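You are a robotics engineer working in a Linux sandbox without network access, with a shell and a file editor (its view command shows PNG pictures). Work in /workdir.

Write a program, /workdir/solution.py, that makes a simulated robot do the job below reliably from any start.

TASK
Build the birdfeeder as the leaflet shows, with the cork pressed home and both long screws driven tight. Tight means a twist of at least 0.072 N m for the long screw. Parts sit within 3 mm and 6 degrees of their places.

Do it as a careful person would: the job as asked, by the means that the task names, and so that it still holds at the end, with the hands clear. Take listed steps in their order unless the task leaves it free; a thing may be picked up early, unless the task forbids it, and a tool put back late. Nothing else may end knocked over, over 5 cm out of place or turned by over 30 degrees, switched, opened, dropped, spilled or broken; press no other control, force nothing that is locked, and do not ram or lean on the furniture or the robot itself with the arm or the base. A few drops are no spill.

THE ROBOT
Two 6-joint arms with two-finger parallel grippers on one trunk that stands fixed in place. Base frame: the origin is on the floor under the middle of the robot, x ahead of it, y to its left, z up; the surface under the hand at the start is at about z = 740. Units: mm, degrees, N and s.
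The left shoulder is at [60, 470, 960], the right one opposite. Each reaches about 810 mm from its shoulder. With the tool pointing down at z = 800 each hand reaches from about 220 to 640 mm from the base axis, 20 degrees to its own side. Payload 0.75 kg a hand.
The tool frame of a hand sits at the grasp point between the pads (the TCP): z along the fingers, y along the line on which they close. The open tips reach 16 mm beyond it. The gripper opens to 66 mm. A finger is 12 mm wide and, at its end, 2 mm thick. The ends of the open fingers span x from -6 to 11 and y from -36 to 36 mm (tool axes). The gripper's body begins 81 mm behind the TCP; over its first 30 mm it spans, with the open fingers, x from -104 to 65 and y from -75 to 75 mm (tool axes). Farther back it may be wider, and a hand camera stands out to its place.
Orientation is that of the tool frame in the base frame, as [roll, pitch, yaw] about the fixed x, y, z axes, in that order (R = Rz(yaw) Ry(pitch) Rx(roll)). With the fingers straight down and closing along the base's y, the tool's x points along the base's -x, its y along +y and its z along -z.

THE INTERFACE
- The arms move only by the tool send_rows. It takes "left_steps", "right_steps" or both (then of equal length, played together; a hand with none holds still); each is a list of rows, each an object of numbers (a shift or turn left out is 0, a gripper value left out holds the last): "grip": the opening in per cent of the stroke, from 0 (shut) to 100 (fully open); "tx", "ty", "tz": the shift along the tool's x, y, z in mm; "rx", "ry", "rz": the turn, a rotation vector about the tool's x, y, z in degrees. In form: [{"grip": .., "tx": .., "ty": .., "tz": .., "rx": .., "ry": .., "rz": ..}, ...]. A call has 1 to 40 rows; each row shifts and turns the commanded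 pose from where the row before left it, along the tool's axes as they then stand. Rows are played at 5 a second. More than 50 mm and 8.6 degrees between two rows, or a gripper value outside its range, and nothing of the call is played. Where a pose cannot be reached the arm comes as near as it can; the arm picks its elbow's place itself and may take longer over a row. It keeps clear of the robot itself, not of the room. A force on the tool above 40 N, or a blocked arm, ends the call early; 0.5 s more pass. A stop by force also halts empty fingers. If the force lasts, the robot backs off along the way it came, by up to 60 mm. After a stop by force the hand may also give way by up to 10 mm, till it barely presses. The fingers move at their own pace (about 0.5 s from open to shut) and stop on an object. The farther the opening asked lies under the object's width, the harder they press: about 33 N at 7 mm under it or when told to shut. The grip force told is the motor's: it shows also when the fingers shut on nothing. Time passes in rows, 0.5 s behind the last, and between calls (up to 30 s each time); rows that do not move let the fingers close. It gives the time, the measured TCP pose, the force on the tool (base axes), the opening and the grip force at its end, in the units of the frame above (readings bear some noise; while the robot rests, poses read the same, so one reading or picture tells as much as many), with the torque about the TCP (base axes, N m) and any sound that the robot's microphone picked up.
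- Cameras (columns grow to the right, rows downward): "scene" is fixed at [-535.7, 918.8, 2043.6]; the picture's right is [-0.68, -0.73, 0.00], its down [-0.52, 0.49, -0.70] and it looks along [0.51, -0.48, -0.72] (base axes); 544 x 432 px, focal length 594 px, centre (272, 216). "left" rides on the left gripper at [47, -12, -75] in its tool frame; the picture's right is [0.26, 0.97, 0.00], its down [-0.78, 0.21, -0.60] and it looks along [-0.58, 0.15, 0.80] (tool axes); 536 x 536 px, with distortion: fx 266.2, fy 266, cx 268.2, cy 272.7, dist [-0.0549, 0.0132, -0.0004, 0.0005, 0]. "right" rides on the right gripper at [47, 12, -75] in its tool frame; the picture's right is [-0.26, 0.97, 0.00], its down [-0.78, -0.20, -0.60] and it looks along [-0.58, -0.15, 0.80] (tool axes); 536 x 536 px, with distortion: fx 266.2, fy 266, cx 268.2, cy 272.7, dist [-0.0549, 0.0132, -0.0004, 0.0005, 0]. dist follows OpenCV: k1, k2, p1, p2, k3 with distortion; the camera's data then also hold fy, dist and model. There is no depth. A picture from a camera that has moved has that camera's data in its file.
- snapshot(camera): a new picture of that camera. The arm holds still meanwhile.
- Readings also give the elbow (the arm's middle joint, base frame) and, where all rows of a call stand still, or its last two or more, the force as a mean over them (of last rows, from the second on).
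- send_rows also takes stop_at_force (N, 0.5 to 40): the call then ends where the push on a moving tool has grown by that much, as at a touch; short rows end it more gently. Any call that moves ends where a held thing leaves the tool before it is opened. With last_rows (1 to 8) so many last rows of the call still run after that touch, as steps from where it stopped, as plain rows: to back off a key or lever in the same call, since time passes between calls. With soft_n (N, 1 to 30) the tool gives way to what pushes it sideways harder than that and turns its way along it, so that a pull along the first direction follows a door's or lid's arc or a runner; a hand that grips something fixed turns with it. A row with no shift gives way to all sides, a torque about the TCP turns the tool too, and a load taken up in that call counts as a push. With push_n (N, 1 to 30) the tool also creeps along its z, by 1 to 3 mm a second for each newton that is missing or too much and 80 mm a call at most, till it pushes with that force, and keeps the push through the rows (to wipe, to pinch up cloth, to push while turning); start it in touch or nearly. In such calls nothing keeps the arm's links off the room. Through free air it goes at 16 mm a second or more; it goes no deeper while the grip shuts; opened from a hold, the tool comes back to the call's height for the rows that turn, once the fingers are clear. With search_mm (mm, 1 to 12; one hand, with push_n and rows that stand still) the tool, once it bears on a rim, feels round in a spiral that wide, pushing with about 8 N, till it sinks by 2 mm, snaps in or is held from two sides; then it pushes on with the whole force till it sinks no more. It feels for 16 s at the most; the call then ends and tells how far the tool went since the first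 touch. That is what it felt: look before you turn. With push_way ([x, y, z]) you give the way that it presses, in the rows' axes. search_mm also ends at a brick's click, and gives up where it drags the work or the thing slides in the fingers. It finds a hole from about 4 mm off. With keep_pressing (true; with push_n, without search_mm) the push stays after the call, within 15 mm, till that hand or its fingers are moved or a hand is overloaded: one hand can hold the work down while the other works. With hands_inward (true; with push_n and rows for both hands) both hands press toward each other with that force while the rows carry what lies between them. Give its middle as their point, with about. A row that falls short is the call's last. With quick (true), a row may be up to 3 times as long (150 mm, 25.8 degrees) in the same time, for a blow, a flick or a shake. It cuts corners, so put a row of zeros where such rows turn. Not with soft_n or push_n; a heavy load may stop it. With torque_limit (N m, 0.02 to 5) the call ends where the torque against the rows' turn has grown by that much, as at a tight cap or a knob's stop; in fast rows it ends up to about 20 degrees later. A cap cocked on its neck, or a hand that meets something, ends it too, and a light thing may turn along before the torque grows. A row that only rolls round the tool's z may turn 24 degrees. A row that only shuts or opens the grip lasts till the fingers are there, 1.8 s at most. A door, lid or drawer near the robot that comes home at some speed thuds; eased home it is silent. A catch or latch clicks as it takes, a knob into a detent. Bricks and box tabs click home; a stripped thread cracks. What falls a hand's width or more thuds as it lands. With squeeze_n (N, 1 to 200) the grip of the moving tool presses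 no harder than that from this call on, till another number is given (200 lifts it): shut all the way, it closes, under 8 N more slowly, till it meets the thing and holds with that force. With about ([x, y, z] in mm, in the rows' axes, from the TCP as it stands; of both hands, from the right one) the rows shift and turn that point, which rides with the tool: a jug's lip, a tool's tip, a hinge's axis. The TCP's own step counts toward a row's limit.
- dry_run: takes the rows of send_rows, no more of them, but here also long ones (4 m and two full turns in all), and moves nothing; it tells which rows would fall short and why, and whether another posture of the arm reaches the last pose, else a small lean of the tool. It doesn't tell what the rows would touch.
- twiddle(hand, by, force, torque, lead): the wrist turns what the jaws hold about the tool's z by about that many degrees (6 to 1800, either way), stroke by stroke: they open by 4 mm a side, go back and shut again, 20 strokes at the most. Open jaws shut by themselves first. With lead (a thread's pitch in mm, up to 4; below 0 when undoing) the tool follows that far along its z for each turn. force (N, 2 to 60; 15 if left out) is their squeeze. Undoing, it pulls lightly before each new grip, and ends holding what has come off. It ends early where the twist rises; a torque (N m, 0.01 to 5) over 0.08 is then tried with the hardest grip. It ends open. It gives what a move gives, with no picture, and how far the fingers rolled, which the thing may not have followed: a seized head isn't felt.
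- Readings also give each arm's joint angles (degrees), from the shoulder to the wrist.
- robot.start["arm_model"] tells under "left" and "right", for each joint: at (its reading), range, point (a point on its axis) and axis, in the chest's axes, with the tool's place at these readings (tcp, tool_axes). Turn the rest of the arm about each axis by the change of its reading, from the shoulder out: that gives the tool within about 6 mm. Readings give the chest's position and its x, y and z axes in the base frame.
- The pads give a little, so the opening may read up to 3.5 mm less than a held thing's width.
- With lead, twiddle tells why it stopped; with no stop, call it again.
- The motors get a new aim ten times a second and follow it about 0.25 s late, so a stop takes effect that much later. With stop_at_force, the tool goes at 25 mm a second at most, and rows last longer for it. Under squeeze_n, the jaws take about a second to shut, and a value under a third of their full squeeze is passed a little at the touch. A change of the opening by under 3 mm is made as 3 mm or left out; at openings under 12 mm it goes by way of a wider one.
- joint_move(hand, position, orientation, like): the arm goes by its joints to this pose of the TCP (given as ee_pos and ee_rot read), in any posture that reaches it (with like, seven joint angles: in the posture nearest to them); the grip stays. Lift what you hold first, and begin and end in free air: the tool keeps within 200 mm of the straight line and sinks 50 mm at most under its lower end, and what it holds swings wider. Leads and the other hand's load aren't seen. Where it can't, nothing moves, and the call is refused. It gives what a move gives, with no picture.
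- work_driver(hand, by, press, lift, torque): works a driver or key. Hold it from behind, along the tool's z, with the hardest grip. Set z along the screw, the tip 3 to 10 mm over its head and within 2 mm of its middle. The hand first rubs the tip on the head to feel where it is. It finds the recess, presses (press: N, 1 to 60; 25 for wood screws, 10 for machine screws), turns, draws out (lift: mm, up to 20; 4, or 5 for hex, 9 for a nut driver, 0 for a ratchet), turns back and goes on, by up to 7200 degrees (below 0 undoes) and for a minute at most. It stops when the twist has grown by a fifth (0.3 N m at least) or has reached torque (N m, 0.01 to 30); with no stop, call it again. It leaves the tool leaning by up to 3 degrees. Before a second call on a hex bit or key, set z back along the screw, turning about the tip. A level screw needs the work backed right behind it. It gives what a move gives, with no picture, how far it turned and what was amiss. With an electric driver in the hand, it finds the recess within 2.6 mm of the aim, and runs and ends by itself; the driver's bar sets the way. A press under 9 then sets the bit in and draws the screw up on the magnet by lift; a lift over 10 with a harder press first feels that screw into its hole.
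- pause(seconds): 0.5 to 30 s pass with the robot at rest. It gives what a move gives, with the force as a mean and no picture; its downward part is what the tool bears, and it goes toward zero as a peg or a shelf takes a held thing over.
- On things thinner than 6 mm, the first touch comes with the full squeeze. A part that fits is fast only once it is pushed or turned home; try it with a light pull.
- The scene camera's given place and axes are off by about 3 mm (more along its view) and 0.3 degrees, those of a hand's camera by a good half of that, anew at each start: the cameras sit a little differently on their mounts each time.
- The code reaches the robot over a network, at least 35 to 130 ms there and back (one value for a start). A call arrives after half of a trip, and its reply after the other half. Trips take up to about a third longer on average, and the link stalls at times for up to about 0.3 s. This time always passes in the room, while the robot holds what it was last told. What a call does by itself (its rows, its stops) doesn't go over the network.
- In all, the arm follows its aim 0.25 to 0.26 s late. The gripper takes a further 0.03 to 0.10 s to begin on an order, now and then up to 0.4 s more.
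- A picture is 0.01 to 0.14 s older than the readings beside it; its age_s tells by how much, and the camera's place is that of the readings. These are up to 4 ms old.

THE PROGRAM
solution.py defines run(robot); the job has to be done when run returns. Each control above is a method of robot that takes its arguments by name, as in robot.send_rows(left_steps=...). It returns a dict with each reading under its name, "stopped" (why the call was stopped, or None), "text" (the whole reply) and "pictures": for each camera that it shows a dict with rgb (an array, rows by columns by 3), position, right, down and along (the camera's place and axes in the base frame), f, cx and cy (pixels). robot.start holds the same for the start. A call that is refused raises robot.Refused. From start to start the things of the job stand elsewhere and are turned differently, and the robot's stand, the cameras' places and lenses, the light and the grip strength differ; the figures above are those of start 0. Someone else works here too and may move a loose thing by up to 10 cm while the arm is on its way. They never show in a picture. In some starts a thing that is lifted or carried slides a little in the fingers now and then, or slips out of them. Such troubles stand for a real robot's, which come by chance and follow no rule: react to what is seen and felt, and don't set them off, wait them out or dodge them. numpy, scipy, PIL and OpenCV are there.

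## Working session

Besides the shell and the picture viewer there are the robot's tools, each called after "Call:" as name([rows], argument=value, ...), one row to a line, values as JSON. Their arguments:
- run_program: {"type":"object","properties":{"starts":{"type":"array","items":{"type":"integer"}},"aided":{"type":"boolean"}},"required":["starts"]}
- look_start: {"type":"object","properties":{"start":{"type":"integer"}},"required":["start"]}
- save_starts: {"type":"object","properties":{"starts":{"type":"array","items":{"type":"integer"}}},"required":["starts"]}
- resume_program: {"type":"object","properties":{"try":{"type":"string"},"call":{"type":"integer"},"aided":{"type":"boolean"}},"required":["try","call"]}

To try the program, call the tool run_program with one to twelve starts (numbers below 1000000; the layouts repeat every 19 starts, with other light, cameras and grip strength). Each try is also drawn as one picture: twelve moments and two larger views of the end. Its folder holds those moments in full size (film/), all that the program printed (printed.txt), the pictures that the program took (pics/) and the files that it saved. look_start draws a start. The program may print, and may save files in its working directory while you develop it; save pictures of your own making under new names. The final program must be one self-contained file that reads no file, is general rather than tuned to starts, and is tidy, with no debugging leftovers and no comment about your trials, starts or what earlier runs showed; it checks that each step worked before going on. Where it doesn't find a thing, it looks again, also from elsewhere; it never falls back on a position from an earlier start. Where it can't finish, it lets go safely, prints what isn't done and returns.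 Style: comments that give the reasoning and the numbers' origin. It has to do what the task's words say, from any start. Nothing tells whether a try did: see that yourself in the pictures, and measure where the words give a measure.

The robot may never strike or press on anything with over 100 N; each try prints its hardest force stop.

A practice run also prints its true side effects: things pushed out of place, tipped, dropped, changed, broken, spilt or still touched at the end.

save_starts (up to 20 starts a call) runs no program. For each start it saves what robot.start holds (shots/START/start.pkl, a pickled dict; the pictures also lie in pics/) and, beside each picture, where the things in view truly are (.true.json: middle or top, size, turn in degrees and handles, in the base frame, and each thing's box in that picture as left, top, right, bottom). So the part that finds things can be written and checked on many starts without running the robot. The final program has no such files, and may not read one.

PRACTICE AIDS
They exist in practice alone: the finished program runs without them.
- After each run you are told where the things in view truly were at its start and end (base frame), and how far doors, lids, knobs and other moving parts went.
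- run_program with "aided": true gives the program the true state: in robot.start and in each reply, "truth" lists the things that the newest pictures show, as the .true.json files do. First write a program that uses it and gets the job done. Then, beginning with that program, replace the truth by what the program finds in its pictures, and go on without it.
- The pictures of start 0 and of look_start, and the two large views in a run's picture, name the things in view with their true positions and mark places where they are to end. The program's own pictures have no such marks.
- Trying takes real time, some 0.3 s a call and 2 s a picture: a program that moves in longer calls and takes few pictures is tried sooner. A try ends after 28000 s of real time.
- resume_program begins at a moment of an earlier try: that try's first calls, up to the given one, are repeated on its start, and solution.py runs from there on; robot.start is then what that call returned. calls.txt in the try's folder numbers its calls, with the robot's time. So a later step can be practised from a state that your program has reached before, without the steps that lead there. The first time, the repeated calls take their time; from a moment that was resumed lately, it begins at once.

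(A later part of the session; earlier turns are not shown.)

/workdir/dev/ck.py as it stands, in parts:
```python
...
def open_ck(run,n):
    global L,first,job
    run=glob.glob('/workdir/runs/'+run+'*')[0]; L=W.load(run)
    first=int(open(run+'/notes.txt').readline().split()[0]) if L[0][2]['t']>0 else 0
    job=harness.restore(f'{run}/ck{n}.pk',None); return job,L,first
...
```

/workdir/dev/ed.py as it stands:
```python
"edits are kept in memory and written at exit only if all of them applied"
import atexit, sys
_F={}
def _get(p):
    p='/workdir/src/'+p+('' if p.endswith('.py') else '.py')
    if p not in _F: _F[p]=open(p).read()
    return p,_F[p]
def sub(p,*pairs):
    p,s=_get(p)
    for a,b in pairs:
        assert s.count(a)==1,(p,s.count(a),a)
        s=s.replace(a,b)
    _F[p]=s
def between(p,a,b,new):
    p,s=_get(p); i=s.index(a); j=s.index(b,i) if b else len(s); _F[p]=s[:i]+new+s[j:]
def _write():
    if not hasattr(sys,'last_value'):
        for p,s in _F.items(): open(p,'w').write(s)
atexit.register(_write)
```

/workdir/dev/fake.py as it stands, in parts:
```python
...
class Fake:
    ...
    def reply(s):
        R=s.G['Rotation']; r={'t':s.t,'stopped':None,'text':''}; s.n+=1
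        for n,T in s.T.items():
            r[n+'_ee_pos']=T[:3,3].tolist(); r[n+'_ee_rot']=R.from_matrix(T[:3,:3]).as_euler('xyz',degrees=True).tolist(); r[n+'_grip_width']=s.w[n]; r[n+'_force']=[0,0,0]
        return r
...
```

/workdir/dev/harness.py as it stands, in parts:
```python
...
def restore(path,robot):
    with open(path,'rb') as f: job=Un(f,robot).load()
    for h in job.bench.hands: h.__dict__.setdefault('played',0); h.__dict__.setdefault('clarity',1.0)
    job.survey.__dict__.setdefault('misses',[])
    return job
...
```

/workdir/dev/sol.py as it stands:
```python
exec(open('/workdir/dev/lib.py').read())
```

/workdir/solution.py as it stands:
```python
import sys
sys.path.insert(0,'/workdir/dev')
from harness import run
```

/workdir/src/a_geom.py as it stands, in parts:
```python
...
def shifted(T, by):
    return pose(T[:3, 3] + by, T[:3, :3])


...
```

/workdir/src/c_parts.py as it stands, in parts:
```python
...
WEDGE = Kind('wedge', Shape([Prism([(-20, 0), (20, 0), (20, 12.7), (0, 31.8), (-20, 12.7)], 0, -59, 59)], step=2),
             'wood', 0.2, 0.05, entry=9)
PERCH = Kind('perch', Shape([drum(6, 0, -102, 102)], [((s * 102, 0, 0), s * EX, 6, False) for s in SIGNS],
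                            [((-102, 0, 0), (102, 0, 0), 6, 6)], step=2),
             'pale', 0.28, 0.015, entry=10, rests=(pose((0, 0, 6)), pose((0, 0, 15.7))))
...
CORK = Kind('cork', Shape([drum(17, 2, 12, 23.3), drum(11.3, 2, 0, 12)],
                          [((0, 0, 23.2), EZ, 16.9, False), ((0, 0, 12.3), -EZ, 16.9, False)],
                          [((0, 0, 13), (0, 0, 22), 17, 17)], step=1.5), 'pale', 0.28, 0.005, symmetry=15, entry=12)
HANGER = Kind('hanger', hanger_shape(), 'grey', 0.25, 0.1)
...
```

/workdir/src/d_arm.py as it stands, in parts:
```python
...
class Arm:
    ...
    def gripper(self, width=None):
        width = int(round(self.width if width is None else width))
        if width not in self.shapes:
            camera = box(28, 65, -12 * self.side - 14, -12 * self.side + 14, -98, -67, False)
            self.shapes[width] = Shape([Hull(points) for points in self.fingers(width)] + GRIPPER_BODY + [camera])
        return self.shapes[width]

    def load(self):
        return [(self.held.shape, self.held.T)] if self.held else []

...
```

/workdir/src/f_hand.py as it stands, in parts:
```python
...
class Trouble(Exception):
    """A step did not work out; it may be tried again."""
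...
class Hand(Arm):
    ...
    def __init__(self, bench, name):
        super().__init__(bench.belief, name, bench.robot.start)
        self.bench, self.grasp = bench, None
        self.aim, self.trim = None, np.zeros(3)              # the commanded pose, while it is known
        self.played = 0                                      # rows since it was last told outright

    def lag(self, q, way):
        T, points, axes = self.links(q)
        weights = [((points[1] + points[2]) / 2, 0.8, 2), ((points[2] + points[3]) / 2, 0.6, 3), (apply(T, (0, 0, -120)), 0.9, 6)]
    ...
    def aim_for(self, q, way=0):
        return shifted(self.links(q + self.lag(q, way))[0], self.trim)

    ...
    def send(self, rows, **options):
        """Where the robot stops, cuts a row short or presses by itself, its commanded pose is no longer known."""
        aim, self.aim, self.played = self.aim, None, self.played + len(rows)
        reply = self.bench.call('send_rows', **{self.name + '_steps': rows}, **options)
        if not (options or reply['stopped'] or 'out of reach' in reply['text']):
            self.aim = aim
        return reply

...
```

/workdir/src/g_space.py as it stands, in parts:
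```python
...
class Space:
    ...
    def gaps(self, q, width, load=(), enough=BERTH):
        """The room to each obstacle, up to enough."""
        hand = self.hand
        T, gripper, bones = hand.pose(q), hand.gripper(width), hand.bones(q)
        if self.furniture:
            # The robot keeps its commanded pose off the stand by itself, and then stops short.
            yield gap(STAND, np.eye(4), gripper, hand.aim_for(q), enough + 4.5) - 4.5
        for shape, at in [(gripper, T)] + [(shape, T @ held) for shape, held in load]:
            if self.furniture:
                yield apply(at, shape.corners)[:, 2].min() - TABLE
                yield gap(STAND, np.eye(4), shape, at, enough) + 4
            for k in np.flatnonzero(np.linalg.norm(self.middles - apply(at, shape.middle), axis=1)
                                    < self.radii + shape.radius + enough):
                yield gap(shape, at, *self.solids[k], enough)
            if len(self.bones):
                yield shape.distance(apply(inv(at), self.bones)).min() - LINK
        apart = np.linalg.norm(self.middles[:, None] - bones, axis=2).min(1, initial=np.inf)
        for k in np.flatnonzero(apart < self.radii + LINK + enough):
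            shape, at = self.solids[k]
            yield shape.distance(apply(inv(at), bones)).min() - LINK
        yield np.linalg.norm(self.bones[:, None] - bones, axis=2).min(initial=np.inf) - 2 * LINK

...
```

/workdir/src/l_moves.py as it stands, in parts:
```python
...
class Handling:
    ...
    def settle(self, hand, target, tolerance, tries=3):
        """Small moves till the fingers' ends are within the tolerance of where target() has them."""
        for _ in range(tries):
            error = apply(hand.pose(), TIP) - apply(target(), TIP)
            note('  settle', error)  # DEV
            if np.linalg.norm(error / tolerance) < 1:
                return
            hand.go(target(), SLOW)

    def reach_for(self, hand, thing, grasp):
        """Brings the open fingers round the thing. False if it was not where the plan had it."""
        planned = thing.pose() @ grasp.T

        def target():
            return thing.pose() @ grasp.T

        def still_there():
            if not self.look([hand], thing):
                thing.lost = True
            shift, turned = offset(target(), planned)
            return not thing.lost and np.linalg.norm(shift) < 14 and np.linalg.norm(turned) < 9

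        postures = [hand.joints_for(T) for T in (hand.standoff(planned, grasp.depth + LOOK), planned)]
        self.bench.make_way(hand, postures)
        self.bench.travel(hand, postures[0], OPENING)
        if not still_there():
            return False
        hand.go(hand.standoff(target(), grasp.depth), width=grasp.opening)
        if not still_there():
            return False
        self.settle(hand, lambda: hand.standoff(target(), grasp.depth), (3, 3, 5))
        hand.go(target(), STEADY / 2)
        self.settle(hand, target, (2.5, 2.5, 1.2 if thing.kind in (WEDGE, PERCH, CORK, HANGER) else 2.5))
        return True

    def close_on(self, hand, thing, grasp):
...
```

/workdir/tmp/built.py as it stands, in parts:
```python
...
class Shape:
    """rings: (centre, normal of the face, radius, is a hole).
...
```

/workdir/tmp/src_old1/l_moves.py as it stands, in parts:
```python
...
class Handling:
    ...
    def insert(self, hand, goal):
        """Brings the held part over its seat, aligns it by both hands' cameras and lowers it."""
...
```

```bash
cd /workdir && ls runs/033_start85 && tail -50 runs/033_start85/notes.txt | cut -c1-200; ls dev; cat dev/pt.sh
```

```text
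calls.txt
film
film.png
fits.pk
log.pk
notes.txt
pics
printed.txt
probe.pk
solution.py
__pycache__
build.py
c1.py
c2.py
c38.py
c39.py
cal.py
ck.py
eba.py
ed.py
ev.py
f1.py
f2.py
f3.py
f4.py
f5.py
fake.py
fd.py
fing.py
g1.py
harness.py
k0.py
k1.py
k2.py
k3.py
k4.py
k5.py
kin0.py
lag2.py
lag3.py
lag4.py
lagfit.py
lagv.py
lib.py
m0.py
m1.py
m2.py
models.py
ov.py
pba.py
peck.py
pics.py
plantest.py
plot.py
prof.py
pt.sh
rect.py
replay.py
rp.py
rs.py
sol.py
sv.py
sz.py
t1.py
t2.py
t3.py
t4.py
t5.py
t6.py
t7.py
t8.py
tip.py
top.py
tr.py
view0.py
wrap.py
x_drive.py
xlib.py
cd /workdir; python dev/plantest.py ${1:-0,2,4,6,8,10,12,14,16,18} > tmp/pt_a.txt 2>&1 & cd /workdir; python dev/plantest.py ${2:-1,3,5,7,9,11,13,15,17} > tmp/pt_b.txt 2>&1; wait; cat tmp/pt_a.txt tmp/pt_b.txt
```

```bash
cd /workdir && cat dev/ck.py dev/lib.py; python - <<'E'
import pickle,numpy as np
d=pickle.load(open('runs/033_start85/probe.pk','rb'))
print(type(d),len(d)); 
for x in d[:3]: print(x)
E
cat runs/033_start85/solution.py
```

```text
"load a checkpoint offline: job, L, first = open_ck('019',438); view(n) gives the picture of call n as a View"
import sys; sys.path.insert(0,'/workdir/dev')
import sol, harness, wrap as W
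from sol import *
def open_ck(run,n):
    global L,first,job
    run=glob.glob('/workdir/runs/'+run+'*')[0]; L=W.load(run)
    first=int(open(run+'/notes.txt').readline().split()[0]) if L[0][2]['t']>0 else 0
    job=harness.restore(f'{run}/ck{n}.pk',None); return job,L,first
def view(n):
    (nm,p),=W.unpack(L[n-first][2])['pictures'].items(); h=getattr(job.bench,nm)
    w=next(l[2][nm+'_grip_width'] for l in L[n-first::-1] if nm+'_grip_width' in l[2])
    return View(h,p,h.solve(given_pose(p)@inv(h.mount)),w)
def crop(v,things,centre,r=40,size=480,draw=True):
    c=v.lens.project(apply(inv(v.pose()),[centre]))[0]; sc=size/(2*r)
    M=np.array([[-sc,0,size/2+sc*c[0]],[0,-sc,size/2+sc*c[1]]])
    im=cv2.warpAffine(np.clip(v.image,0,255).astype(np.uint8)[:,:,::-1],M,(size,size),flags=cv2.INTER_CUBIC)
    for i,t in enumerate(things if draw else []):
        T=inv(v.pose())@t.pose(); rows=v.visible(t.shape,T,job.bench.screens(v,t)[:-1])
        for u,w in v.lens.project(apply(T,rows[:,:3]))@M[:,:2].T+M[:,2]:
            cv2.circle(im,(int(round(u)),int(round(w))),2,[(0,255,255),(255,255,0),(0,0,255),(255,0,255)][i%4],-1)
    return im
import os
os.environ.setdefault('OMP_NUM_THREADS','1'); os.environ.setdefault('OPENBLAS_NUM_THREADS','1')
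import glob, pickle, time, sys
for _f in sorted(glob.glob('/workdir/src/*.py')):
    exec(compile(open(_f).read(), _f, 'exec'))
np.set_printoptions(precision=2, suppress=True, linewidth=170)
cv2.setNumThreads(1)
def overlay(view, items, scale=2, rot=True, label=''):
    "items: (shape, T in camera frame, screens, colour)"
    im=np.clip(view.image,0,255).astype(np.uint8)[:,:,::-1]
    im=cv2.resize(im,None,fx=scale,fy=scale,interpolation=cv2.INTER_CUBIC)
    for shape,T,screens,col in items:
        rows=view.visible(shape,T,screens)
        if len(rows):
            for u,v in (view.lens.project(apply(T,rows[:,:3]))+.5)*scale-.5:
                im[min(int(round(v)),im.shape[0]-1),min(int(round(u)),im.shape[1]-1)]=col
    if rot: im=im[::-1,::-1].copy()
    cv2.putText(im,label,(3,14),0,0.5,(0,255,255),1)
    return im
def sheet(ims,cols,out):
    ims=list(ims)
    H=max(i.shape[0] for i in ims);W=max(i.shape[1] for i in ims)
    ims=[cv2.copyMakeBorder(i,0,H-i.shape[0],0,W-i.shape[1],0) for i in ims]
    while len(ims)%cols: ims.append(ims[0]*0)
    cv2.imwrite(out,np.vstack([np.hstack(ims[i:i+cols]) for i in range(0,len(ims),cols)]))
def tw(T):
    t=to_twist(T); return np.r_[t[:3],t[3:]/DEG]
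def sds(P):
    t=np.sqrt(np.diag(P)); return np.r_[t[:3],t[3:]/DEG]
def scatter(sets,label='',W=300,H=240):
    im=np.full((H,W,3),255,np.uint8); X=np.concatenate([s[0] for s in sets]); Y=np.concatenate([s[1] for s in sets])
    x0,x1,y0,y1=X.min(),X.max()+1e-6,Y.min(),Y.max()+1e-6
    for x,y,c in sets:
        for a,b in zip(x,y): cv2.circle(im,(int(5+(a-x0)/(x1-x0)*(W-10)),int(H-5-(b-y0)/(y1-y0)*(H-25))),2,c,-1)
    cv2.putText(im,'%s x%.2f..%.2f y%.2f..%.2f'%(label,x0,x1,y0,y1),(2,12),0,.4,(0,0,0)); cv2.rectangle(im,(0,0),(W-1,H-1),(150,150,150)); return im

NOTEF=[None]; CLOCK=[None]
def note(*a):
    c=CLOCK[0]
    line=('%3d %4.0f '%(c.n,c.last['t']) if c else '')+' '.join(np.array2string(x,precision=1 if np.abs(x).max(initial=0)>20 else 2,separator=' ').replace('  ',' ') if isinstance(x,np.ndarray) else '%.2f'%x if isinstance(x,float) else str(x) for x in a)
    if NOTEF[0]: NOTEF[0].write(line+'\n'); NOTEF[0].flush()
    else: print(line)
DOWN_T=pose(axes=DOWN)
CHECK=[None]
def checkpoint(job,what):
    if CHECK[0]: CHECK[0](job,what)
FITF=[None]
def record(back,*a):
    if FITF[0]: pickle.dump((CLOCK[0].n-back,)+a,FITF[0]); FITF[0].flush()
<class 'list'> 260
(array([[ 3.44497276e-02,  9.66128764e-01, -2.55750714e-01,
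         1.70000000e+02],
       [ 9.86511125e-01,  8.10301167e-03,  1.63493550e-01,
         2.28000000e+02],
       [ 1.60028172e-01, -2.57933233e-01, -9.52817627e-01,
         7.51280970e+02],
       [ 0.00000000e+00,  0.00000000e+00,  0.00000000e+00,
         1.00000000e+00]]), np.float64(21.385783348803812), "left hand would fall short: row 3 (row 3: the arm would meet the robot's body; short by 55.0 mm and 0.0 degrees; no clear posture reaches the last pose from here)")
(array([[ 3.34605571e-02,  8.51666642e-01, -5.23014649e-01,
         1.70000000e+02],
       [ 9.58184988e-01, -1.76136492e-01, -2.25515999e-01,
         2.28000000e+02],
       [-2.84186419e-01, -4.93598894e-01, -8.21947816e-01,
         7.63401442e+02],
       [ 0.00000000e+00,  0.00000000e+00,  0.00000000e+00,
         1.00000000e+00]]), np.float64(17.610749880515918), "left hand would fall short: row 3 (row 3: the arm would meet the robot's body; short by 24.0 mm and 0.0 degrees; no clear posture reaches the last pose from here)")
(array([[ 3.40544612e-02,  9.67523624e-01, -2.50476208e-01,
         1.70000000e+02],
       [ 9.75192176e-01, -8.70173744e-02, -2.03539178e-01,
         2.28000000e+02],
       [-2.18724745e-01, -2.37331021e-01, -9.46484798e-01,
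         7.65575873e+02],
       [ 0.00000000e+00,  0.00000000e+00,  0.00000000e+00,
         1.00000000e+00]]), np.float64(10.470198054276501), "left hand would fall short: row 3 (row 3: the arm would meet the robot's body; short by 32.0 mm and 0.0 degrees; no clear posture reaches the last pose from here)")
import sys
sys.path.insert(0,'/workdir/dev')
import harness, sol, pickle, re
from sol import *
def main(job):
    h=job.bench.left; r=job.bench.robot; h.resume(); out=[]
    def row(a,b,w):
        t=to_twist(inv(a)@b); return dict(zip(('tx','ty','tz','rx','ry','rz'),np.r_[t[:3],t[3:]/DEG].tolist()),grip=w/.66)
    h.go(h.pose(),width=17); h.resume()
    rnd=np.random.default_rng(0)
    for k in range(260):
        yaw=rnd.choice((90,270))-2; pitch,roll,z,w=rnd.uniform((-20,14,751,10),(20,42,768,24))
        R=facing(yaw,pitch,roll)
        if R[0,2]>0: R=facing(yaw,pitch,-roll)
        top=pose((260,228,900),R); a=pose((225,228,z),R); b=pose((170,228,z),R)
        txt=r.dry_run(left_steps=[row(h.aim,top,w),row(top,a,w),row(a,b,w)])['text']
        out.append((b,w,txt))
    print(out[0][2],out[1][2]); pickle.dump(out,open('probe.pk','wb'))
def run(robot): harness.run(robot,main)
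```

```bash
cd /workdir && cat src/b_shape.py | head -150; cat > tmp/g.py <<'E'
import sys; sys.path.insert(0,'/workdir/dev')
from ck import *
import re
job,L,first=open_ck('030_start85',166)
h=job.bench.left
d=pickle.load(open('runs/033_start85/probe.pk','rb'))
rows=[]
for b,w,txt in d:
    m=re.search(r"row (\d): the arm would meet the robot's body; short by ([\d.]+)",txt)
    if not m: print(txt[:80]); continue
    rows.append((int(m[1]),float(m[2])))
print(sorted(set(rows)))
E
python tmp/g.py | tail -5
```

```text
# ----------------------------------------------------------------------------
# Shapes: convex prisms, whose creases a picture shows as edges.
# ----------------------------------------------------------------------------
class Prism:
    """A convex outline drawn out along an axis; the outline's coordinates are the two next axes."""

    def __init__(self, outline, axis, low, high, sharp=True):
        outline = np.asarray(outline, float)
        n = len(outline)
        self.sharp = sharp
        self.corners = np.roll(np.vstack([np.c_[np.full(n, end), outline] for end in (low, high)]), axis, 1)
        side = np.roll(outline, -1, 0) - outline
        out = unit(np.c_[side[:, 1], -side[:, 0]])
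        out *= np.sign(out[0] @ (outline[0] - outline.mean(0)))
        up = math.copysign(1, high - low)
        self.normals = np.roll(np.vstack([np.c_[np.zeros(n), out], [-up, 0, 0], [up, 0, 0]]), axis, 1)
        self.offsets = (self.normals @ self.corners.T).max(1)
        # Each crease: its two corners and its two faces.
        self.creases = [c for i in range(n) for c in (
            (i, (i + 1) % n, i, n), (n + i, n + (i + 1) % n, i, n + 1), (i, n + i, i, (i - 1) % n))]


class Hull:
    """The convex hull of some points; it hides and obstructs, but is never looked for."""
    sharp = False

    def __init__(self, points):
        self.corners = np.array(points, float)
        hull = ConvexHull(self.corners)
        planes = np.unique(hull.equations.round(4), axis=0)
        self.normals, self.offsets = planes[:, :3], -planes[:, 3]
        self.creases = {tuple(sorted(pair)) for face in hull.simplices for pair in itertools.combinations(face, 2)}


def box(x0, x1, y0, y1, z0, z1, sharp=True):
    return Prism([(x0, y0), (x1, y0), (x1, y1), (x0, y1)], 2, z0, z1, sharp)


def drum(radius, axis, low, high, centre=(0, 0)):
    """A cylinder; its edges are given as rings and rods."""
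    a = np.arange(12) * math.pi / 6
    return Prism(0.98 * radius * np.c_[np.cos(a), np.sin(a)] + centre, axis, low, high, sharp=False)


class Shape:
    """rings: (centre, normal of the face, radius, is a hole).
    rods: (end, end, radius, radius) and, for a rounded edge, the way that it faces.
    lines: (end, end, normal, normal) for edges that no prism has."""

    def __init__(self, prisms, rings=(), rods=(), lines=(), step=3.0, skip=None):
        self.prisms, self.rings, self.rods, self.step = prisms, rings, rods, step
        self.corners = np.vstack([p.corners for p in prisms])
        self.middle = (self.corners.min(0) + self.corners.max(0)) / 2
        self.half = np.ptp(self.corners, axis=0) / 2
        self.radius = np.linalg.norm(self.corners - self.middle, axis=1).max()
        wire = np.vstack([np.linspace(a, b, 2 + int(np.linalg.norm(b - a) / max(step, 5)))
                          for p in prisms for a, b in (p.corners[list(c[:2])] for c in p.creases)])
        self.wire = wire[np.unique(np.rint(wire / 2), axis=0, return_index=True)[1]]
        most = max(len(p.offsets) for p in prisms)
        self.normals = np.array([np.resize(p.normals, (most, 3)) for p in prisms])
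        self.offsets = np.array([np.resize(p.offsets, most) for p in prisms])
        self.lines = [(p.corners[a], p.corners[b], p.normals[f], p.normals[g])
                      for p in prisms if p.sharp for a, b, f, g in p.creases]
        own = len(self.lines)
        self.lines += [tuple(np.array(line, float)) for line in lines]
        rows = []
        for k, (a, b, n1, n2) in enumerate(self.lines):
            length = np.linalg.norm(b - a)
            count = max(1, round((length - 2) / step))
            for t in (1 + (np.arange(count) + 0.5) / count * (length - 2)) / length:
                rows.append(np.r_[a + t * (b - a), (b - a) / length, n1, n2, k, t])
        for k, (centre, normal, radius, hole) in enumerate(rings, len(self.lines)):
            u = unit(np.cross(normal, EX if abs(normal[0]) < 0.9 else EY))
            v = np.cross(normal, u)
            for t in np.linspace(0, 2 * math.pi, max(12, int(2 * math.pi * radius / step)), endpoint=False):
                out = u * math.cos(t) + v * math.sin(t)
                rows.append(np.r_[centre + radius * out, np.cross(normal, out), normal, normal if hole else out, k, t])
        rows = np.array(rows).reshape(-1, 14)
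        point, n1, n2 = rows[:, :3], rows[:, 6:9], rows[:, 9:12]
        # Where prisms abut there is no crease: the space just outside a face is then filled.
        buried = np.zeros(len(rows), bool)
        for a, b in ((n1, n2), (n2, n1)):
            buried |= self.distance(point + 0.3 * a - 0.3 * unit(b - a * (a * b).sum(1, keepdims=True))) < 0
        buried &= rows[:, 12] < own
        if skip:
            buried |= skip(*point.T)
        self.samples = rows[~buried]

    def distance(self, points):
        """How far the points lie outside the shape at least; below zero inside."""
        beyond = self.normals.reshape(-1, 3) @ points.T - self.offsets.reshape(-1, 1)
        return beyond.reshape(self.offsets.shape + (-1,)).max(1).min(0)

    def near(self, points, reach):
        return points[(np.abs(points - self.middle) < self.half + reach).all(1)]

    def hides(self, eye, points, margin=-0.15):
        """Which points the shape, grown by the margin, hides from the eye; all in the shape's frame."""
        sight = points - eye
        closest = np.clip(sight @ (self.middle - eye) / (sight * sight).sum(1), 0, 1)
        hidden = np.linalg.norm(eye + closest[:, None] * sight - self.middle, axis=1) < self.radius + 1
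        if hidden.any():
            room = (self.offsets + margin - self.normals @ eye).astype(np.float32)[..., None]
            rate = self.normals.astype(np.float32) @ sight[hidden].T.astype(np.float32)
            with np.errstate(divide='ignore', invalid='ignore'):
                t = room / rate
            enter = np.where(rate < 0, t, 0).max(1)
            leave = np.where(rate >= 0, t, 1).min(1)
            hidden[hidden] = (np.maximum(enter, 0) < np.minimum(leave, 1)).any(0)
        return hidden

    def edges(self, eye):
        """Edge samples facing the eye, as rows of point, tangent, two normals, line number, parameter."""
        rows = self.samples
        sight = unit(eye - rows[:, :3])
        facing = np.maximum((sight * rows[:, 6:9]).sum(1), (sight * rows[:, 9:12]).sum(1))
        found = [rows[facing > 0.05]]
        for k, (a, b, ra, rb, *faces) in enumerate(self.rods):
            a, b = np.array(a, float), np.array(b, float)
            count = max(2, round(np.linalg.norm(b - a) / self.step))
            t = ((np.arange(count) + 0.5) / count)[:, None]
            axis, radius = unit(b - a), ra + t * (rb - ra)
            toward = eye - a - ((eye - a) @ axis) * axis
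            # The outline is where the surface's normal stands square to the line of sight.
            cos = (ra + (rb - ra) * ((eye - a) @ axis) / np.linalg.norm(b - a)) / (np.linalg.norm(toward) + 1e-6)
            if abs(cos) < 0.9:
                for side in (-1, 1):
                    out = cos * unit(toward) + side * math.sqrt(1 - cos ** 2) * np.cross(axis, unit(toward))
                    if faces and out @ unit(faces[0]) < math.sqrt(0.5):
                        continue
                    fixed = np.r_[unit(b - a + (rb - ra) * out), out, out, -1 - 2 * k - (side > 0)]
                    found.append(np.c_[a + t * (b - a) + radius * out, np.tile(fixed, (count, 1)), t])
        return np.vstack(found)


def gap(a, Ta, b, Tb, enough=25.0):
    """The room between two shapes, up to enough. Two convex bodies meet with an edge in the other."""
    between = inv(Ta) @ Tb
    if np.linalg.norm(apply(between, b.middle) - a.middle) > a.radius + b.radius + enough:
        return enough
    for shape, other, T in ((a, b, between), (b, a, inv(between))):
        points = shape.near(apply(T, other.wire), max(enough, 0))
        if len(points):
            enough = min(enough, shape.distance(points).min())
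    return enough
left hand would fall short: row 1, 2, 3 (row 1: joint 6 at its end (1 is at the 
left hand would fall short: row 1, 2, 3 (row 1: joint 6 at its end (1 is at the 
left hand would fall short: row 1, 2, 3 (row 1: joint 6 at its end (1 is at the 
left hand would fall short: row 1, 2, 3 (row 1: joint 6 at its end (1 is at the 
[(2, 4.0), (2, 5.0), (3, 20.0), (3, 21.0), (3, 22.0), (3, 23.0), (3, 24.0), (3, 25.0), (3, 26.0), (3, 28.0), (3, 29.0), (3, 30.0), (3, 31.0), (3, 32.0), (3, 33.0), (3, 34.0), (3, 36.0), (3, 37.0), (3, 38.0), (3, 40.0), (3, 41.0), (3, 44.0), (3, 45.0), (3, 46.0), (3, 48.0), (3, 53.0), (3, 55.0), (3, 56.0)]
```

```bash
cd /workdir && cat > tmp/g.py <<'E'
import sys; sys.path.insert(0,'/workdir/dev')
from ck import *
import re
job,L,first=open_ck('030_start85',166)
h=job.bench.left
d=pickle.load(open('runs/033_start85/probe.pk','rb'))
rows=[]
for b,w,txt in d:
    m=re.search(r"row (\d): the arm would meet the robot's body; short by ([\d.]+)",txt)
    if not m or m[1]!='3' or float(m[2])>=55: continue
    T=shifted(b,float(m[2])*EX); G=h.gripper(w)
    g=[gap(STAND,np.eye(4),Shape([p]),T,30) for p in G.prisms]
    roll=math.degrees(math.asin(-T[0,2])); pitch=math.degrees(math.asin(T[1,2]))*np.sign(T[1,0])
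    rows.append((roll,pitch,T[2,3],w,float(m[2]),int(np.argmin(g)),min(g),sorted(g)[1],int(np.argsort(g)[1])))
R=np.array(rows); R=R[np.lexsort((R[:,0],R[:,5]))]
np.set_printoptions(threshold=99999,precision=1)
print(len(R)); print(R[::2])
E
python tmp/g.py
```

```text
156
[[ 23.3   6.8 765.   16.4  26.    0.    6.5   6.6   1. ]
 [ 24.6  12.9 766.5  17.9  25.    0.    4.4   5.9   1. ]
 [ 25.    2.6 754.9  20.5  25.    0.    4.4   5.3   1. ]
 [ 25.3   2.7 756.2  13.2  25.    0.    7.3   7.6   4. ]
 [ 25.7   3.4 761.   11.7  25.    0.    7.4   9.7   1. ]
 [ 27.2  -6.6 759.6  21.1  24.    0.    2.9   5.9   1. ]
 [ 27.4  -2.1 755.4  11.   24.    0.    7.5   8.9   4. ]
 [ 27.8 -14.2 766.2  16.4  24.    0.    4.2   8.7   1. ]
 [ 28.   -9.  758.2  22.3  24.    0.    2.7   6.3   1. ]
 [ 28.2  -1.5 761.7  11.1  24.    0.    7.   11.3   1. ]
 [ 28.3   8.4 766.4  19.8  24.    0.    2.8   7.4   1. ]
 [ 28.7   9.1 758.5  23.   24.    0.    2.4   6.6   1. ]
 [ 29.3  11.4 761.2  22.   24.    0.    2.7   7.3   4. ]
 [ 29.7  11.5 761.2  23.5  24.    0.    2.2   7.3   4. ]
 [ 30.4   8.  757.   20.3  23.    0.    3.    7.    4. ]
 [ 31.1  -0.3 752.4  18.9  23.    0.    4.4   9.5   4. ]
 [ 31.3  -9.7 762.1  22.8  24.    0.    2.    9.    1. ]
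 [ 31.3 -11.8 764.4  12.6  24.    0.    5.5  10.8   4. ]
 [ 31.5 -13.  763.4  17.6  24.    0.    4.   10.3   4. ]
 [ 32.1  13.3 763.7  12.3  24.    0.    6.3   9.8   4. ]
 [ 32.5   7.8 754.4  23.2  22.    0.    1.8   7.4   4. ]
 [ 32.7 -14.6 766.5  14.1  24.    0.    5.   11.5   4. ]
 [ 32.8  11.3 763.9  11.1  24.    0.    6.6  11.    4. ]
 [ 33.2  14.8 764.4  21.2  24.    0.    2.5   9.    4. ]
 [ 33.3 -14.6 763.3  17.9  24.    0.    4.3   9.9   4. ]
 [ 33.8 -13.4 757.2  22.8  23.    0.    2.3   6.3   4. ]
 [ 34.1 -10.9 756.   20.7  23.    0.    3.3   7.9   4. ]
 [ 34.3   6.9 765.4  14.5  24.    0.    4.6  15.3   1. ]
 [ 34.7 -13.9 767.7  18.   24.    0.    3.4  13.4   4. ]
 [ 35.1   1.  766.5  16.7  24.    0.    3.8  15.2   1. ]
 [ 35.7  -4.2 756.6  22.   22.    0.    2.2  11.7   1. ]
 [ 36.2  -9.7 766.1  18.8  24.    0.    3.   15.5   1. ]
 [ 36.7  -0.5 760.5  14.   23.    0.    5.3  16.9   1. ]
 [ 37.4  11.9 765.   15.5  24.    0.    4.7  14.6   4. ]
 [ 37.7  -8.3 764.   13.4  24.    0.    5.5  17.4   4. ]
 [ 38.2  11.7 764.4  17.8  24.    0.    3.5  15.7   4. ]
 [ 39.5   2.1 764.   22.8  23.    0.    1.1  16.1   1. ]
 [ 40.3  -0.6 757.6  12.3  22.    0.    6.6  19.    4. ]
 [ 40.6  10.1 756.8  21.5  21.    0.    1.5  13.2   4. ]
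 [ 41.7  -0.6 758.3  21.8  21.    0.    1.7  16.6   1. ]
 [ 15.7   9.2 762.6  21.2  31.    1.    2.5   3.3   4. ]
 [ 16.8   5.7 761.7  23.   31.    1.    2.4   3.6   0. ]
 [ 18.8 -16.7 767.5  22.5  29.    1.    2.7   4.3   0. ]
 [ 19.1   1.3 767.5  22.6  29.    1.    2.5   4.2   0. ]
 [ 19.2  -8.  765.7  17.6  29.    1.    5.    6.7   0. ]
 [ 21.6  -4.9 765.7  13.8  28.    1.    8.    9.3   0. ]
 [ 22.1   2.6 760.   21.9  26.    1.    2.7   3.8   0. ]
 [ 23.    5.2 760.7  19.1  26.    1.    4.9   5.3   0. ]
 [ 32.   12.2 758.   18.6  24.    2.    3.5   5.7   4. ]
 [ 35.9   8.8 759.1  17.7  24.    2.    4.3  11.2   4. ]
 [ 37.8  14.1 759.4  16.1  24.    2.    4.9   9.4   4. ]
 [ 38.1  12.3 758.1  15.5  24.    2.    5.8  10.7   4. ]
 [ 39.1  11.7 767.   13.7  26.    2.    5.5  16.6   0. ]
 [ 40.5   6.4 758.5  20.8  22.    2.    1.8  15.5   3. ]
 [ 13.8   9.6 763.3  19.5  33.    4.    2.7   3.8   1. ]
 [ 15.   14.2 765.1  15.6  32.    4.    1.    5.2   1. ]
 [ 15.  -17.6 765.7  23.7  32.    4.    0.4   1.4   1. ]
 [ 15.5  12.4 764.1  21.5  32.    4.    2.    3.2   1. ]
 [ 16.2 -13.5 757.5  16.   45.    4.    0.6  19.2   1. ]
 [ 16.7  -3.6 755.1  21.3  31.    4.    2.2   3.4   1. ]
 [ 17.6  10.2 762.4  20.   30.    4.    3.1   3.6   1. ]
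 [ 18.4  19.3 758.2  15.3  46.    4.   -3.1  22.7   1. ]
 [ 20.5 -11.1 752.3  17.7  40.    4.    0.2  17.1   1. ]
 [ 21.1 -10.  765.9  10.8  28.    4.    8.2   8.9   1. ]
 [ 21.5   8.4 757.1  18.1  28.    4.    2.5   6.    1. ]
 [ 21.8  -8.3 754.7  21.9  26.    4.    1.    2.5   1. ]
 [ 22.9  18.1 751.   16.8  48.    4.    0.9  27.7   0. ]
 [ 23.4  13.2 751.2  23.   37.    4.   -1.3  14.4   0. ]
 [ 24.6  -5.4 751.8  23.5  25.    4.    2.4   3.2   0. ]
 [ 25.9  15.2 754.4  11.3  25.    4.   -3.7   7.9   2. ]
 [ 26.5   8.3 751.8  21.3  24.    4.    0.7   3.8   0. ]
 [ 26.8  16.5 764.   18.6  25.    4.    2.8   3.6   2. ]
 [ 28.3  11.7 759.9  11.2  24.    4.    5.6   7.    0. ]
 [ 29.6  17.6 754.2  23.7  24.    4.   -2.7   2.6   0. ]
 [ 30.2  17.7 752.7  22.2  25.    4.   -3.2   4.6   0. ]
 [ 30.8   5.5 751.3  12.3  23.    4.    6.1   7.3   0. ]
 [ 31.4  13.8 753.9  21.5  23.    4.    1.7   2.8   0. ]
 [ 35.   13.8 751.3  13.3  20.    4.    1.9   4.7   0. ]]
```

```bash
cd /workdir && cat > tmp/e.py <<'E'
exec(open('dev/ed.py').read())
sub('f_hand',("""        self.played = 0                                      # rows since it was last told outright
""","""        self.played = 0                                      # rows since it was last told outright
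        # The robot keeps its commanded pose 4 to 6.5 mm off the stand by itself, and then stops short.
        self.shyness, self.balked = 4.5, False
"""),("""        if not (options or reply['stopped']""","""        self.balked = "robot's body" in reply['text']
        if not (options or reply['stopped']"""))
sub('g_space',("""            # The robot keeps its commanded pose off the stand by itself, and then stops short.
            yield gap(STAND, np.eye(4), gripper, hand.aim_for(q), enough + 4.5) - 4.5
""","""            yield gap(STAND, np.eye(4), gripper, hand.aim_for(q), enough + hand.shyness) - hand.shyness
"""))
sub('l_moves',('''        """Small moves till the fingers' ends are within the tolerance of where target() has them."""''','''        """Small moves till the fingers' ends are within the tolerance of where target() has them; tells whether they got there."""'''),
("""            if np.linalg.norm(error / tolerance) < 1:
                return
            hand.go(target(), SLOW)
""","""            if np.linalg.norm(error / tolerance) < 1:
                return True
            hand.go(target(), SLOW)
        return False
"""),("""        self.settle(hand, target, (2.5, 2.5, 1.2 if thing.kind in (WEDGE, PERCH, CORK, HANGER) else 2.5))
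        return True
""","""        if not self.settle(hand, target, (2.5, 2.5, 1.2 if thing.kind in (WEDGE, PERCH, CORK, HANGER) else 2.5)) and hand.balked:
            hand.shyness += 0.8
            raise Trouble(f'the {hand.name} hand is held off the stand')
        return True
"""))
sub('../dev/harness.py',("h.__dict__.setdefault('clarity',1.0)","h.__dict__.setdefault('clarity',1.0); h.__dict__.setdefault('shyness',4.5); h.__dict__.setdefault('balked',False)"))
E
python tmp/e.py; cat src/a_geom.py | head -30; cat src/c_parts.py
```

```text
import functools
import itertools
import math

import cv2
import numpy as np
from scipy.spatial import ConvexHull
from scipy.spatial.transform import Rotation

# ----------------------------------------------------------------------------
# Poses: 4 x 4 matrices in mm. A twist is (shift in mm, rotation vector in rad).
# ----------------------------------------------------------------------------
DEG = math.pi / 180
EX, EY, EZ = np.eye(3)


def turn(axis, degrees):
    return cv2.Rodrigues(np.asarray(axis, float) * degrees * DEG)[0]


def pose(at=(0, 0, 0), axes=None):
    result = np.eye(4)
    result[:3, 3] = at
    if axes is not None:
        result[:3, :3] = axes
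    return result


def flat(x, y, z, yaw=0.0):
    """An upright pose."""


# ----------------------------------------------------------------------------
# The kit. Sizes are in mm, measured in close pictures of the parts. A thing's frame lies in the
# middle of its underside as it stands, with x along the feeder's ridge (a perch's: on its axis).
# ----------------------------------------------------------------------------
TABLE = 740.0
SIGNS = (-1, 1)
FLOOR = 16.0                     # the tray's floor
GABLE_X = 75.0                   # gables and screws stand this far from the middle
GABLE_HEIGHT = 100.0
RIDGE = FLOOR + GABLE_HEIGHT + 18.2   # the top of the roof's ridge board
SLOT = 28.2                      # the perch rack's slots lie this far from its middle
FOOT = 2.2                       # the hanger's foot
SCREW_LENGTH, SCREW_HEAD = 132.0, 4.0
THREAD = FLOOR + SCREW_LENGTH - SCREW_HEAD - RIDGE - FOOT   # a screw stands on the floor and is driven this far


def on_table(x, y, z):
    """Edges on the table are lost in their own shadow."""
    return z < 0.5


def base_shape():
    prisms = [box(-110, 110, -75, 75, 0, FLOOR)]
    for s in SIGNS:
        prisms += [box(-110, 110, s * 67, s * 75, FLOOR, 28), box(s * 102, s * 110, -67, 67, FLOOR, 28),
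                   box(s * 59.5, s * 65.5, -56.5, 56.5, FLOOR, 25), box(s * 84.5, s * 90.5, -56.5, 56.5, FLOOR, 25),
                   box(-59.5, 59.5, s * 20.8, s * 25.2, FLOOR, 21)]
        for t in SIGNS:
            prisms += [box(s * 65.5, s * 84.5, t * 50.5, t * 56.5, FLOOR, 25), box(s * 86, s * 110, t * 75, t * 107.3, 0, 10),
                       box(s * 86, s * 110, t * 80.7, t * 87.5, 10, 20), box(s * 86, s * 110, t * 100.5, t * 107.3, 10, 20),
                       box(s * 103, s * 110, t * 87.5, t * 100.5, 10, 20)]
    return Shape(prisms, [((s * GABLE_X, 0, FLOOR), EZ, 2.7, True) for s in SIGNS], skip=on_table)


def gable_shape():
    """The grooves, 4.4 wide and 6 deep, are in the +x face."""
    def outline(*ys):
        return [(ys[-1], 0), (ys[0], 0)] + [(y, min(100, 100 - 0.462 * (abs(y) - 22))) for y in ys]

    prisms = [Prism(outline(-50, -22, 22, 50), 0, -9, 3), Prism(outline(-34, -22, 22, 34), 0, 3, 9)]
    for s in SIGNS:
        prisms += [Prism(outline(s * 38.4, s * 50), 0, 3, 9), box(3, 9, s * 34, s * 38.4, 0, 22.5)]
    return Shape(prisms, [((0, 0, 100), EZ, 3.35, True)], step=2.5)


def roof_shape():
    prisms = [box(-110, 110, -22, 22, 24.2, 42)]
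    prisms += [Prism([(s * 22, 24.2), (s * 73.9, 0), (s * 74, 6.7), (s * 22, 31.1)], 0, -110, 110) for s in SIGNS]
    return Shape(prisms, [((x, 0, 42), EZ, r, True) for x, r in ((-GABLE_X, 3.7), (0, 13.5), (GABLE_X, 3.7))])


def hanger_shape():
    prisms, rings = [box(-60.4, 60.4, -11.9, 11.9, 35.6, 37.6), drum(12.5, 1, -2.4, 2.4, (49.7, 0))], []
    for s in SIGNS:
        prisms += [box(s * 60.4, s * 62.4, -11.9, 11.9, 0, 37.6), box(s * 62.4, s * 88, -11.9, 11.9, 0, FOOT)]
        rings += [((s * GABLE_X, 0, FOOT), EZ, 3.5, True), ((0, s * 2.4, 49.7), s * EY, 12.5, False),
                  ((0, s * 2.4, 49.7), s * EY, 7.9, True)]
    return Shape(prisms, rings, step=2)


def driver_shape():
    """From the bit's tip up: shaft, nose with the way bar, rounded body with a black pad on each x face."""
    c, r = 14.8, 6.2
    prisms = [Prism([(20.7, c), (c, 20.7), (-c, 20.7), (-20.7, c), (-20.7, -c), (-c, -20.7), (c, -20.7), (20.7, -c)],
                    2, 113, 219.5, False),
              drum(14, 2, 90, 113), drum(3, 2, 0, 90), box(-4.5, 4.5, -24, 24, 91, 102, False)]
    rods, lines = [((0, 0, 96), (0, 0, 112), 14.1, 14.1), ((0, 0, 20), (0, 0, 84), 3.1, 3.1)], []
    for s, t in itertools.product(SIGNS, SIGNS):
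        z = 166.2 + t * (53.8 - r)
        rods += [((s * c, t * c, 112.4 + r), (s * c, t * c, 220 - r), r, r, (s, t, 0)),
                 ((s * c, -c, z), (s * c, c, z), r, r, (s, 0, t)), ((-c, s * c, z), (c, s * c, z), r, r, (0, s, t))]
        lines += [((s * 21, t * 13.6, 126.2), (s * 21, t * 13.6, 190.5), s * EX, s * EX),
                  ((s * 21, -13.6, 158.3 + t * 32.2), (s * 21, 13.6, 158.3 + t * 32.2), s * EX, s * EX)]
    return Shape(prisms, (), rods, lines, step=2.5)


def pane_rack_shape():
    rails = [box(-84.8, 84.8, s * 30 + t * 2.4, s * 30 + t * 10, 7.6, 27.8) for s in SIGNS for t in SIGNS]
    return Shape([box(-84.8, 84.8, -49.7, 49.7, 0, 7.6)] + rails, skip=on_table)


def perch_rack_shape():
    prisms = [box(-62.3, 62.3, -5.8, 5.8, 0, 4.8)]
    for s in SIGNS:
        prisms += [box(s * 62.3, s * 78, -45, 45, 0, 9.7)]
        prisms += [box(s * 62.3, s * 78, c + t * 7.2, c + t * 11.6, 9.7, 15.7) for c in (-SLOT, SLOT) for t in SIGNS]
    return Shape(prisms, skip=on_table)


class Kind:
    """colour: its class in View.colours. least: the support below which a fit is taken for chance, some 0.7
    of what a right one has. mass: kg, from its volume. symmetry: the turn about z that leaves it the same.
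    lift: how far it must rise to come clear of a rack. entry: how deep it goes into its seat.
    rests: the poses in which it is found on the table."""

    def __init__(self, name, shape, colour, least, mass=0.0, symmetry=180, lift=25, entry=0, rests=(np.eye(4),)):
        self.name, self.shape, self.colour, self.least, self.mass = name, shape, colour, least, mass
        self.symmetry, self.lift, self.entry, self.rests = symmetry, lift, entry, rests


BASE = Kind('base', base_shape(), 'wood', 0.45, 0.35)
WEDGE = Kind('wedge', Shape([Prism([(-20, 0), (20, 0), (20, 12.7), (0, 31.8), (-20, 12.7)], 0, -59, 59)], step=2),
             'wood', 0.2, 0.05, entry=9)
PERCH = Kind('perch', Shape([drum(6, 0, -102, 102)], [((s * 102, 0, 0), s * EX, 6, False) for s in SIGNS],
                            [((-102, 0, 0), (102, 0, 0), 6, 6)], step=2),
             'pale', 0.28, 0.015, entry=10, rests=(pose((0, 0, 6)), pose((0, 0, 15.7))))
GABLE = Kind('gable', gable_shape(), 'wood', 0.3, 0.09, symmetry=360, entry=9)
PANE = Kind('pane', Shape([box(-71.4, 71.4, -1.5, 1.5, 0, 68)], step=2.5,
                          skip=lambda x, y, z: (np.abs(x) > 68) & (np.abs(z - 34) > 31)),
            'grey', 0.22, 0.035, lift=32, entry=72)
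ROOF = Kind('roof', roof_shape(), 'green', 0.4, 0.2, entry=6)
CORK = Kind('cork', Shape([drum(17, 2, 12, 23.3), drum(11.3, 2, 0, 12)],
                          [((0, 0, 23.2), EZ, 16.9, False), ((0, 0, 12.3), -EZ, 16.9, False)],
                          [((0, 0, 13), (0, 0, 22), 17, 17)], step=1.5), 'pale', 0.28, 0.005, symmetry=15, entry=12)
HANGER = Kind('hanger', hanger_shape(), 'grey', 0.25, 0.1)
SCREW = Kind('screw', Shape([drum(2, 2, 0, 128), drum(4.5, 2, 128, 132)],
                            [((0, 0, 131.8), EZ, 4.4, False), ((0, 0, 128), -EZ, 4.4, False), ((0, 0, 0.5), -EZ, 2.1, False)],
                            [((0, 0, 2), (0, 0, 127), 2.35, 2.35), ((0, 0, 128), (0, 0, 132), 4.5, 4.5)], step=2),
             'grey', 0.18, 0.013, symmetry=15, lift=68, entry=RIDGE + FOOT - FLOOR)
DRIVER = Kind('driver', driver_shape(), 'red', 0.18, 0.3, lift=78, rests=(pose((0, 0, 6)),))
PANE_RACK = Kind('pane rack', pane_rack_shape(), 'pale', 0.33)
PERCH_RACK = Kind('perch rack', perch_rack_shape(), 'pale', 0.3)
SCREW_BLOCK = Kind('screw block', Shape([box(-46, 46, -20.3, 20.3, 0, 62)], skip=on_table), 'pale', 0.3)
DRIVER_BLOCK = Kind('driver block', Shape([box(-96, 96, -32, 32, 0, 70)],
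                                          [((s * 41.5, 0, 70), EZ, 4, True) for s in SIGNS], skip=on_table), 'pale', 0.3)
HAND_DRIVER = Kind('hand driver', Shape([drum(18, 2, 90, 197), drum(3, 2, 70, 90)]), 'pale', 1.0)
LEAFLET = Kind('leaflet', Shape([Prism([(-96, 0), (96, 0), (57, 265)], 0, -210, 210, False)], step=6,
                                lines=[((s * 211, -93, 5), (s * 211, 55, 261), (0, -0.87, 0.5), s * EX) for s in SIGNS]
                                + [((-211, -93.5, 4.5), (211, -93.5, 4.5), (0, -0.87, 0.5), (0, -0.87, 0.5))]),
               'grey', 0.3, symmetry=360)

# Where the leaflet puts each part, in the base's frame.
SEATS = {
    WEDGE: [flat(0, 0, FLOOR)],
    PERCH: [flat(0, s * 94, 16) for s in SIGNS],
    GABLE: [flat(-GABLE_X, 0, FLOOR), flat(GABLE_X, 0, FLOOR, 180)],
    PANE: [flat(0, 36.2, FLOOR + 22.5), flat(0, -36.2, FLOOR + 22.5, 180)],
    ROOF: [flat(0, 0, RIDGE - 42)],
    CORK: [flat(0, 0, RIDGE - 12)],
    HANGER: [flat(0, 0, RIDGE)],
    SCREW: [flat(s * GABLE_X, 0, FLOOR) for s in SIGNS],
}
```

Call:
resume_program(try="030_start85", call=166, aided=true)

```text
start 85: the program ran to its end; ended at 508 s after 53 calls; force stops 0; side effects: none; picture: runs/036_start85/film.png
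truly, at the start (base frame, mm): feeder base middle [366.0, -57.0, 754.0], turned -94.0 degrees; seed wedge middle [198.0, 43.0, 756.0], turned -91.0 degrees; feeder gable middle [414.0, 361.0, 790.0], turned -69.0 degrees; clear pane middle [410.0, 215.0, 782.0], turned -90.0 degrees; feeder perch middle [188.0, 228.0, 746.0], turned -92.0 degrees; feeder gable middle [259.0, 395.0, 790.0], turned -65.0 degrees; clear pane middle [470.0, 215.0, 782.0], turned -90.0 degrees; feeder perch middle [323.0, 230.0, 746.0], turned -92.0 degrees; green feeder roof middle [251.0, -312.0, 761.0], turned -89.0 degrees; feeder hanger middle [408.0, -365.0, 771.0], turned -74.0 degrees; filler cork middle [418.0, -236.0, 752.0], turned -179.0 degrees; long screw middle [480.0, -210.0, 812.0], turned -90.0 degrees; long screw middle [480.0, -260.0, 812.0], turned -90.0 degrees; electric cross screwdriver middle [479.0, -382.0, 899.0], turned -90.0 degrees; way bar (green end pushed in: it drives in; red: o middle [474.0, -382.0, 848.0], slid to 5.0 (shut -5.0, open 5.0); cross screwdriver middle [480.0, -466.0, 841.0], turned -90.0 degrees
truly, at the end (base frame, mm): feeder base middle [347.0, -1.0, 754.0], turned -91.0 degrees; seed wedge middle [347.0, 0.0, 772.0], turned -91.0 degrees; feeder gable middle [414.0, 361.0, 790.0], turned -69.0 degrees; clear pane middle [410.0, 215.0, 782.0], turned -90.0 degrees; feeder perch middle [441.0, -3.0, 756.0], turned -91.0 degrees; feeder gable middle [259.0, 395.0, 790.0], turned -65.0 degrees; clear pane middle [470.0, 215.0, 782.0], turned -90.0 degrees; feeder perch middle [253.0, 0.0, 756.0], turned -91.0 degrees; green feeder roof middle [251.0, -312.0, 761.0], turned -89.0 degrees; feeder hanger middle [408.0, -365.0, 771.0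], turned -74.0 degrees; filler cork middle [418.0, -236.0, 752.0], turned -179.0 degrees; long screw middle [480.0, -210.0, 812.0], turned -90.0 degrees; long screw middle [480.0, -260.0, 812.0], turned -90.0 degrees; electric cross screwdriver middle [479.0, -382.0, 899.0], turned -90.0 degrees; way bar (green end pushed in: it drives in; red: o middle [474.0, -382.0, 848.0], slid to 5.0 (shut -5.0, open 5.0); electric cross screwdriver shaft middle [480.0, -382.0, 795.0], turned to 0.0 degrees (shut 0.0, open 360.0)
truly, parts that move: way bar (green end pushed in: it drives in; red: o slides from -5 (shut) to 5 (open) mm: 5 at the start, 5 to 5 on the way, 5 at the end; electric cross screwdriver shaft turns from 0 (shut) to 360 (open) degrees: 0 at the start, 0 to 0 on the way, 0 at the end
resumed 030_start85/ck166.pk
the perch: the grasp missed the perch
stopped by cfg
calls 219 sim 507 real 85 cpu 17 MB 134
```

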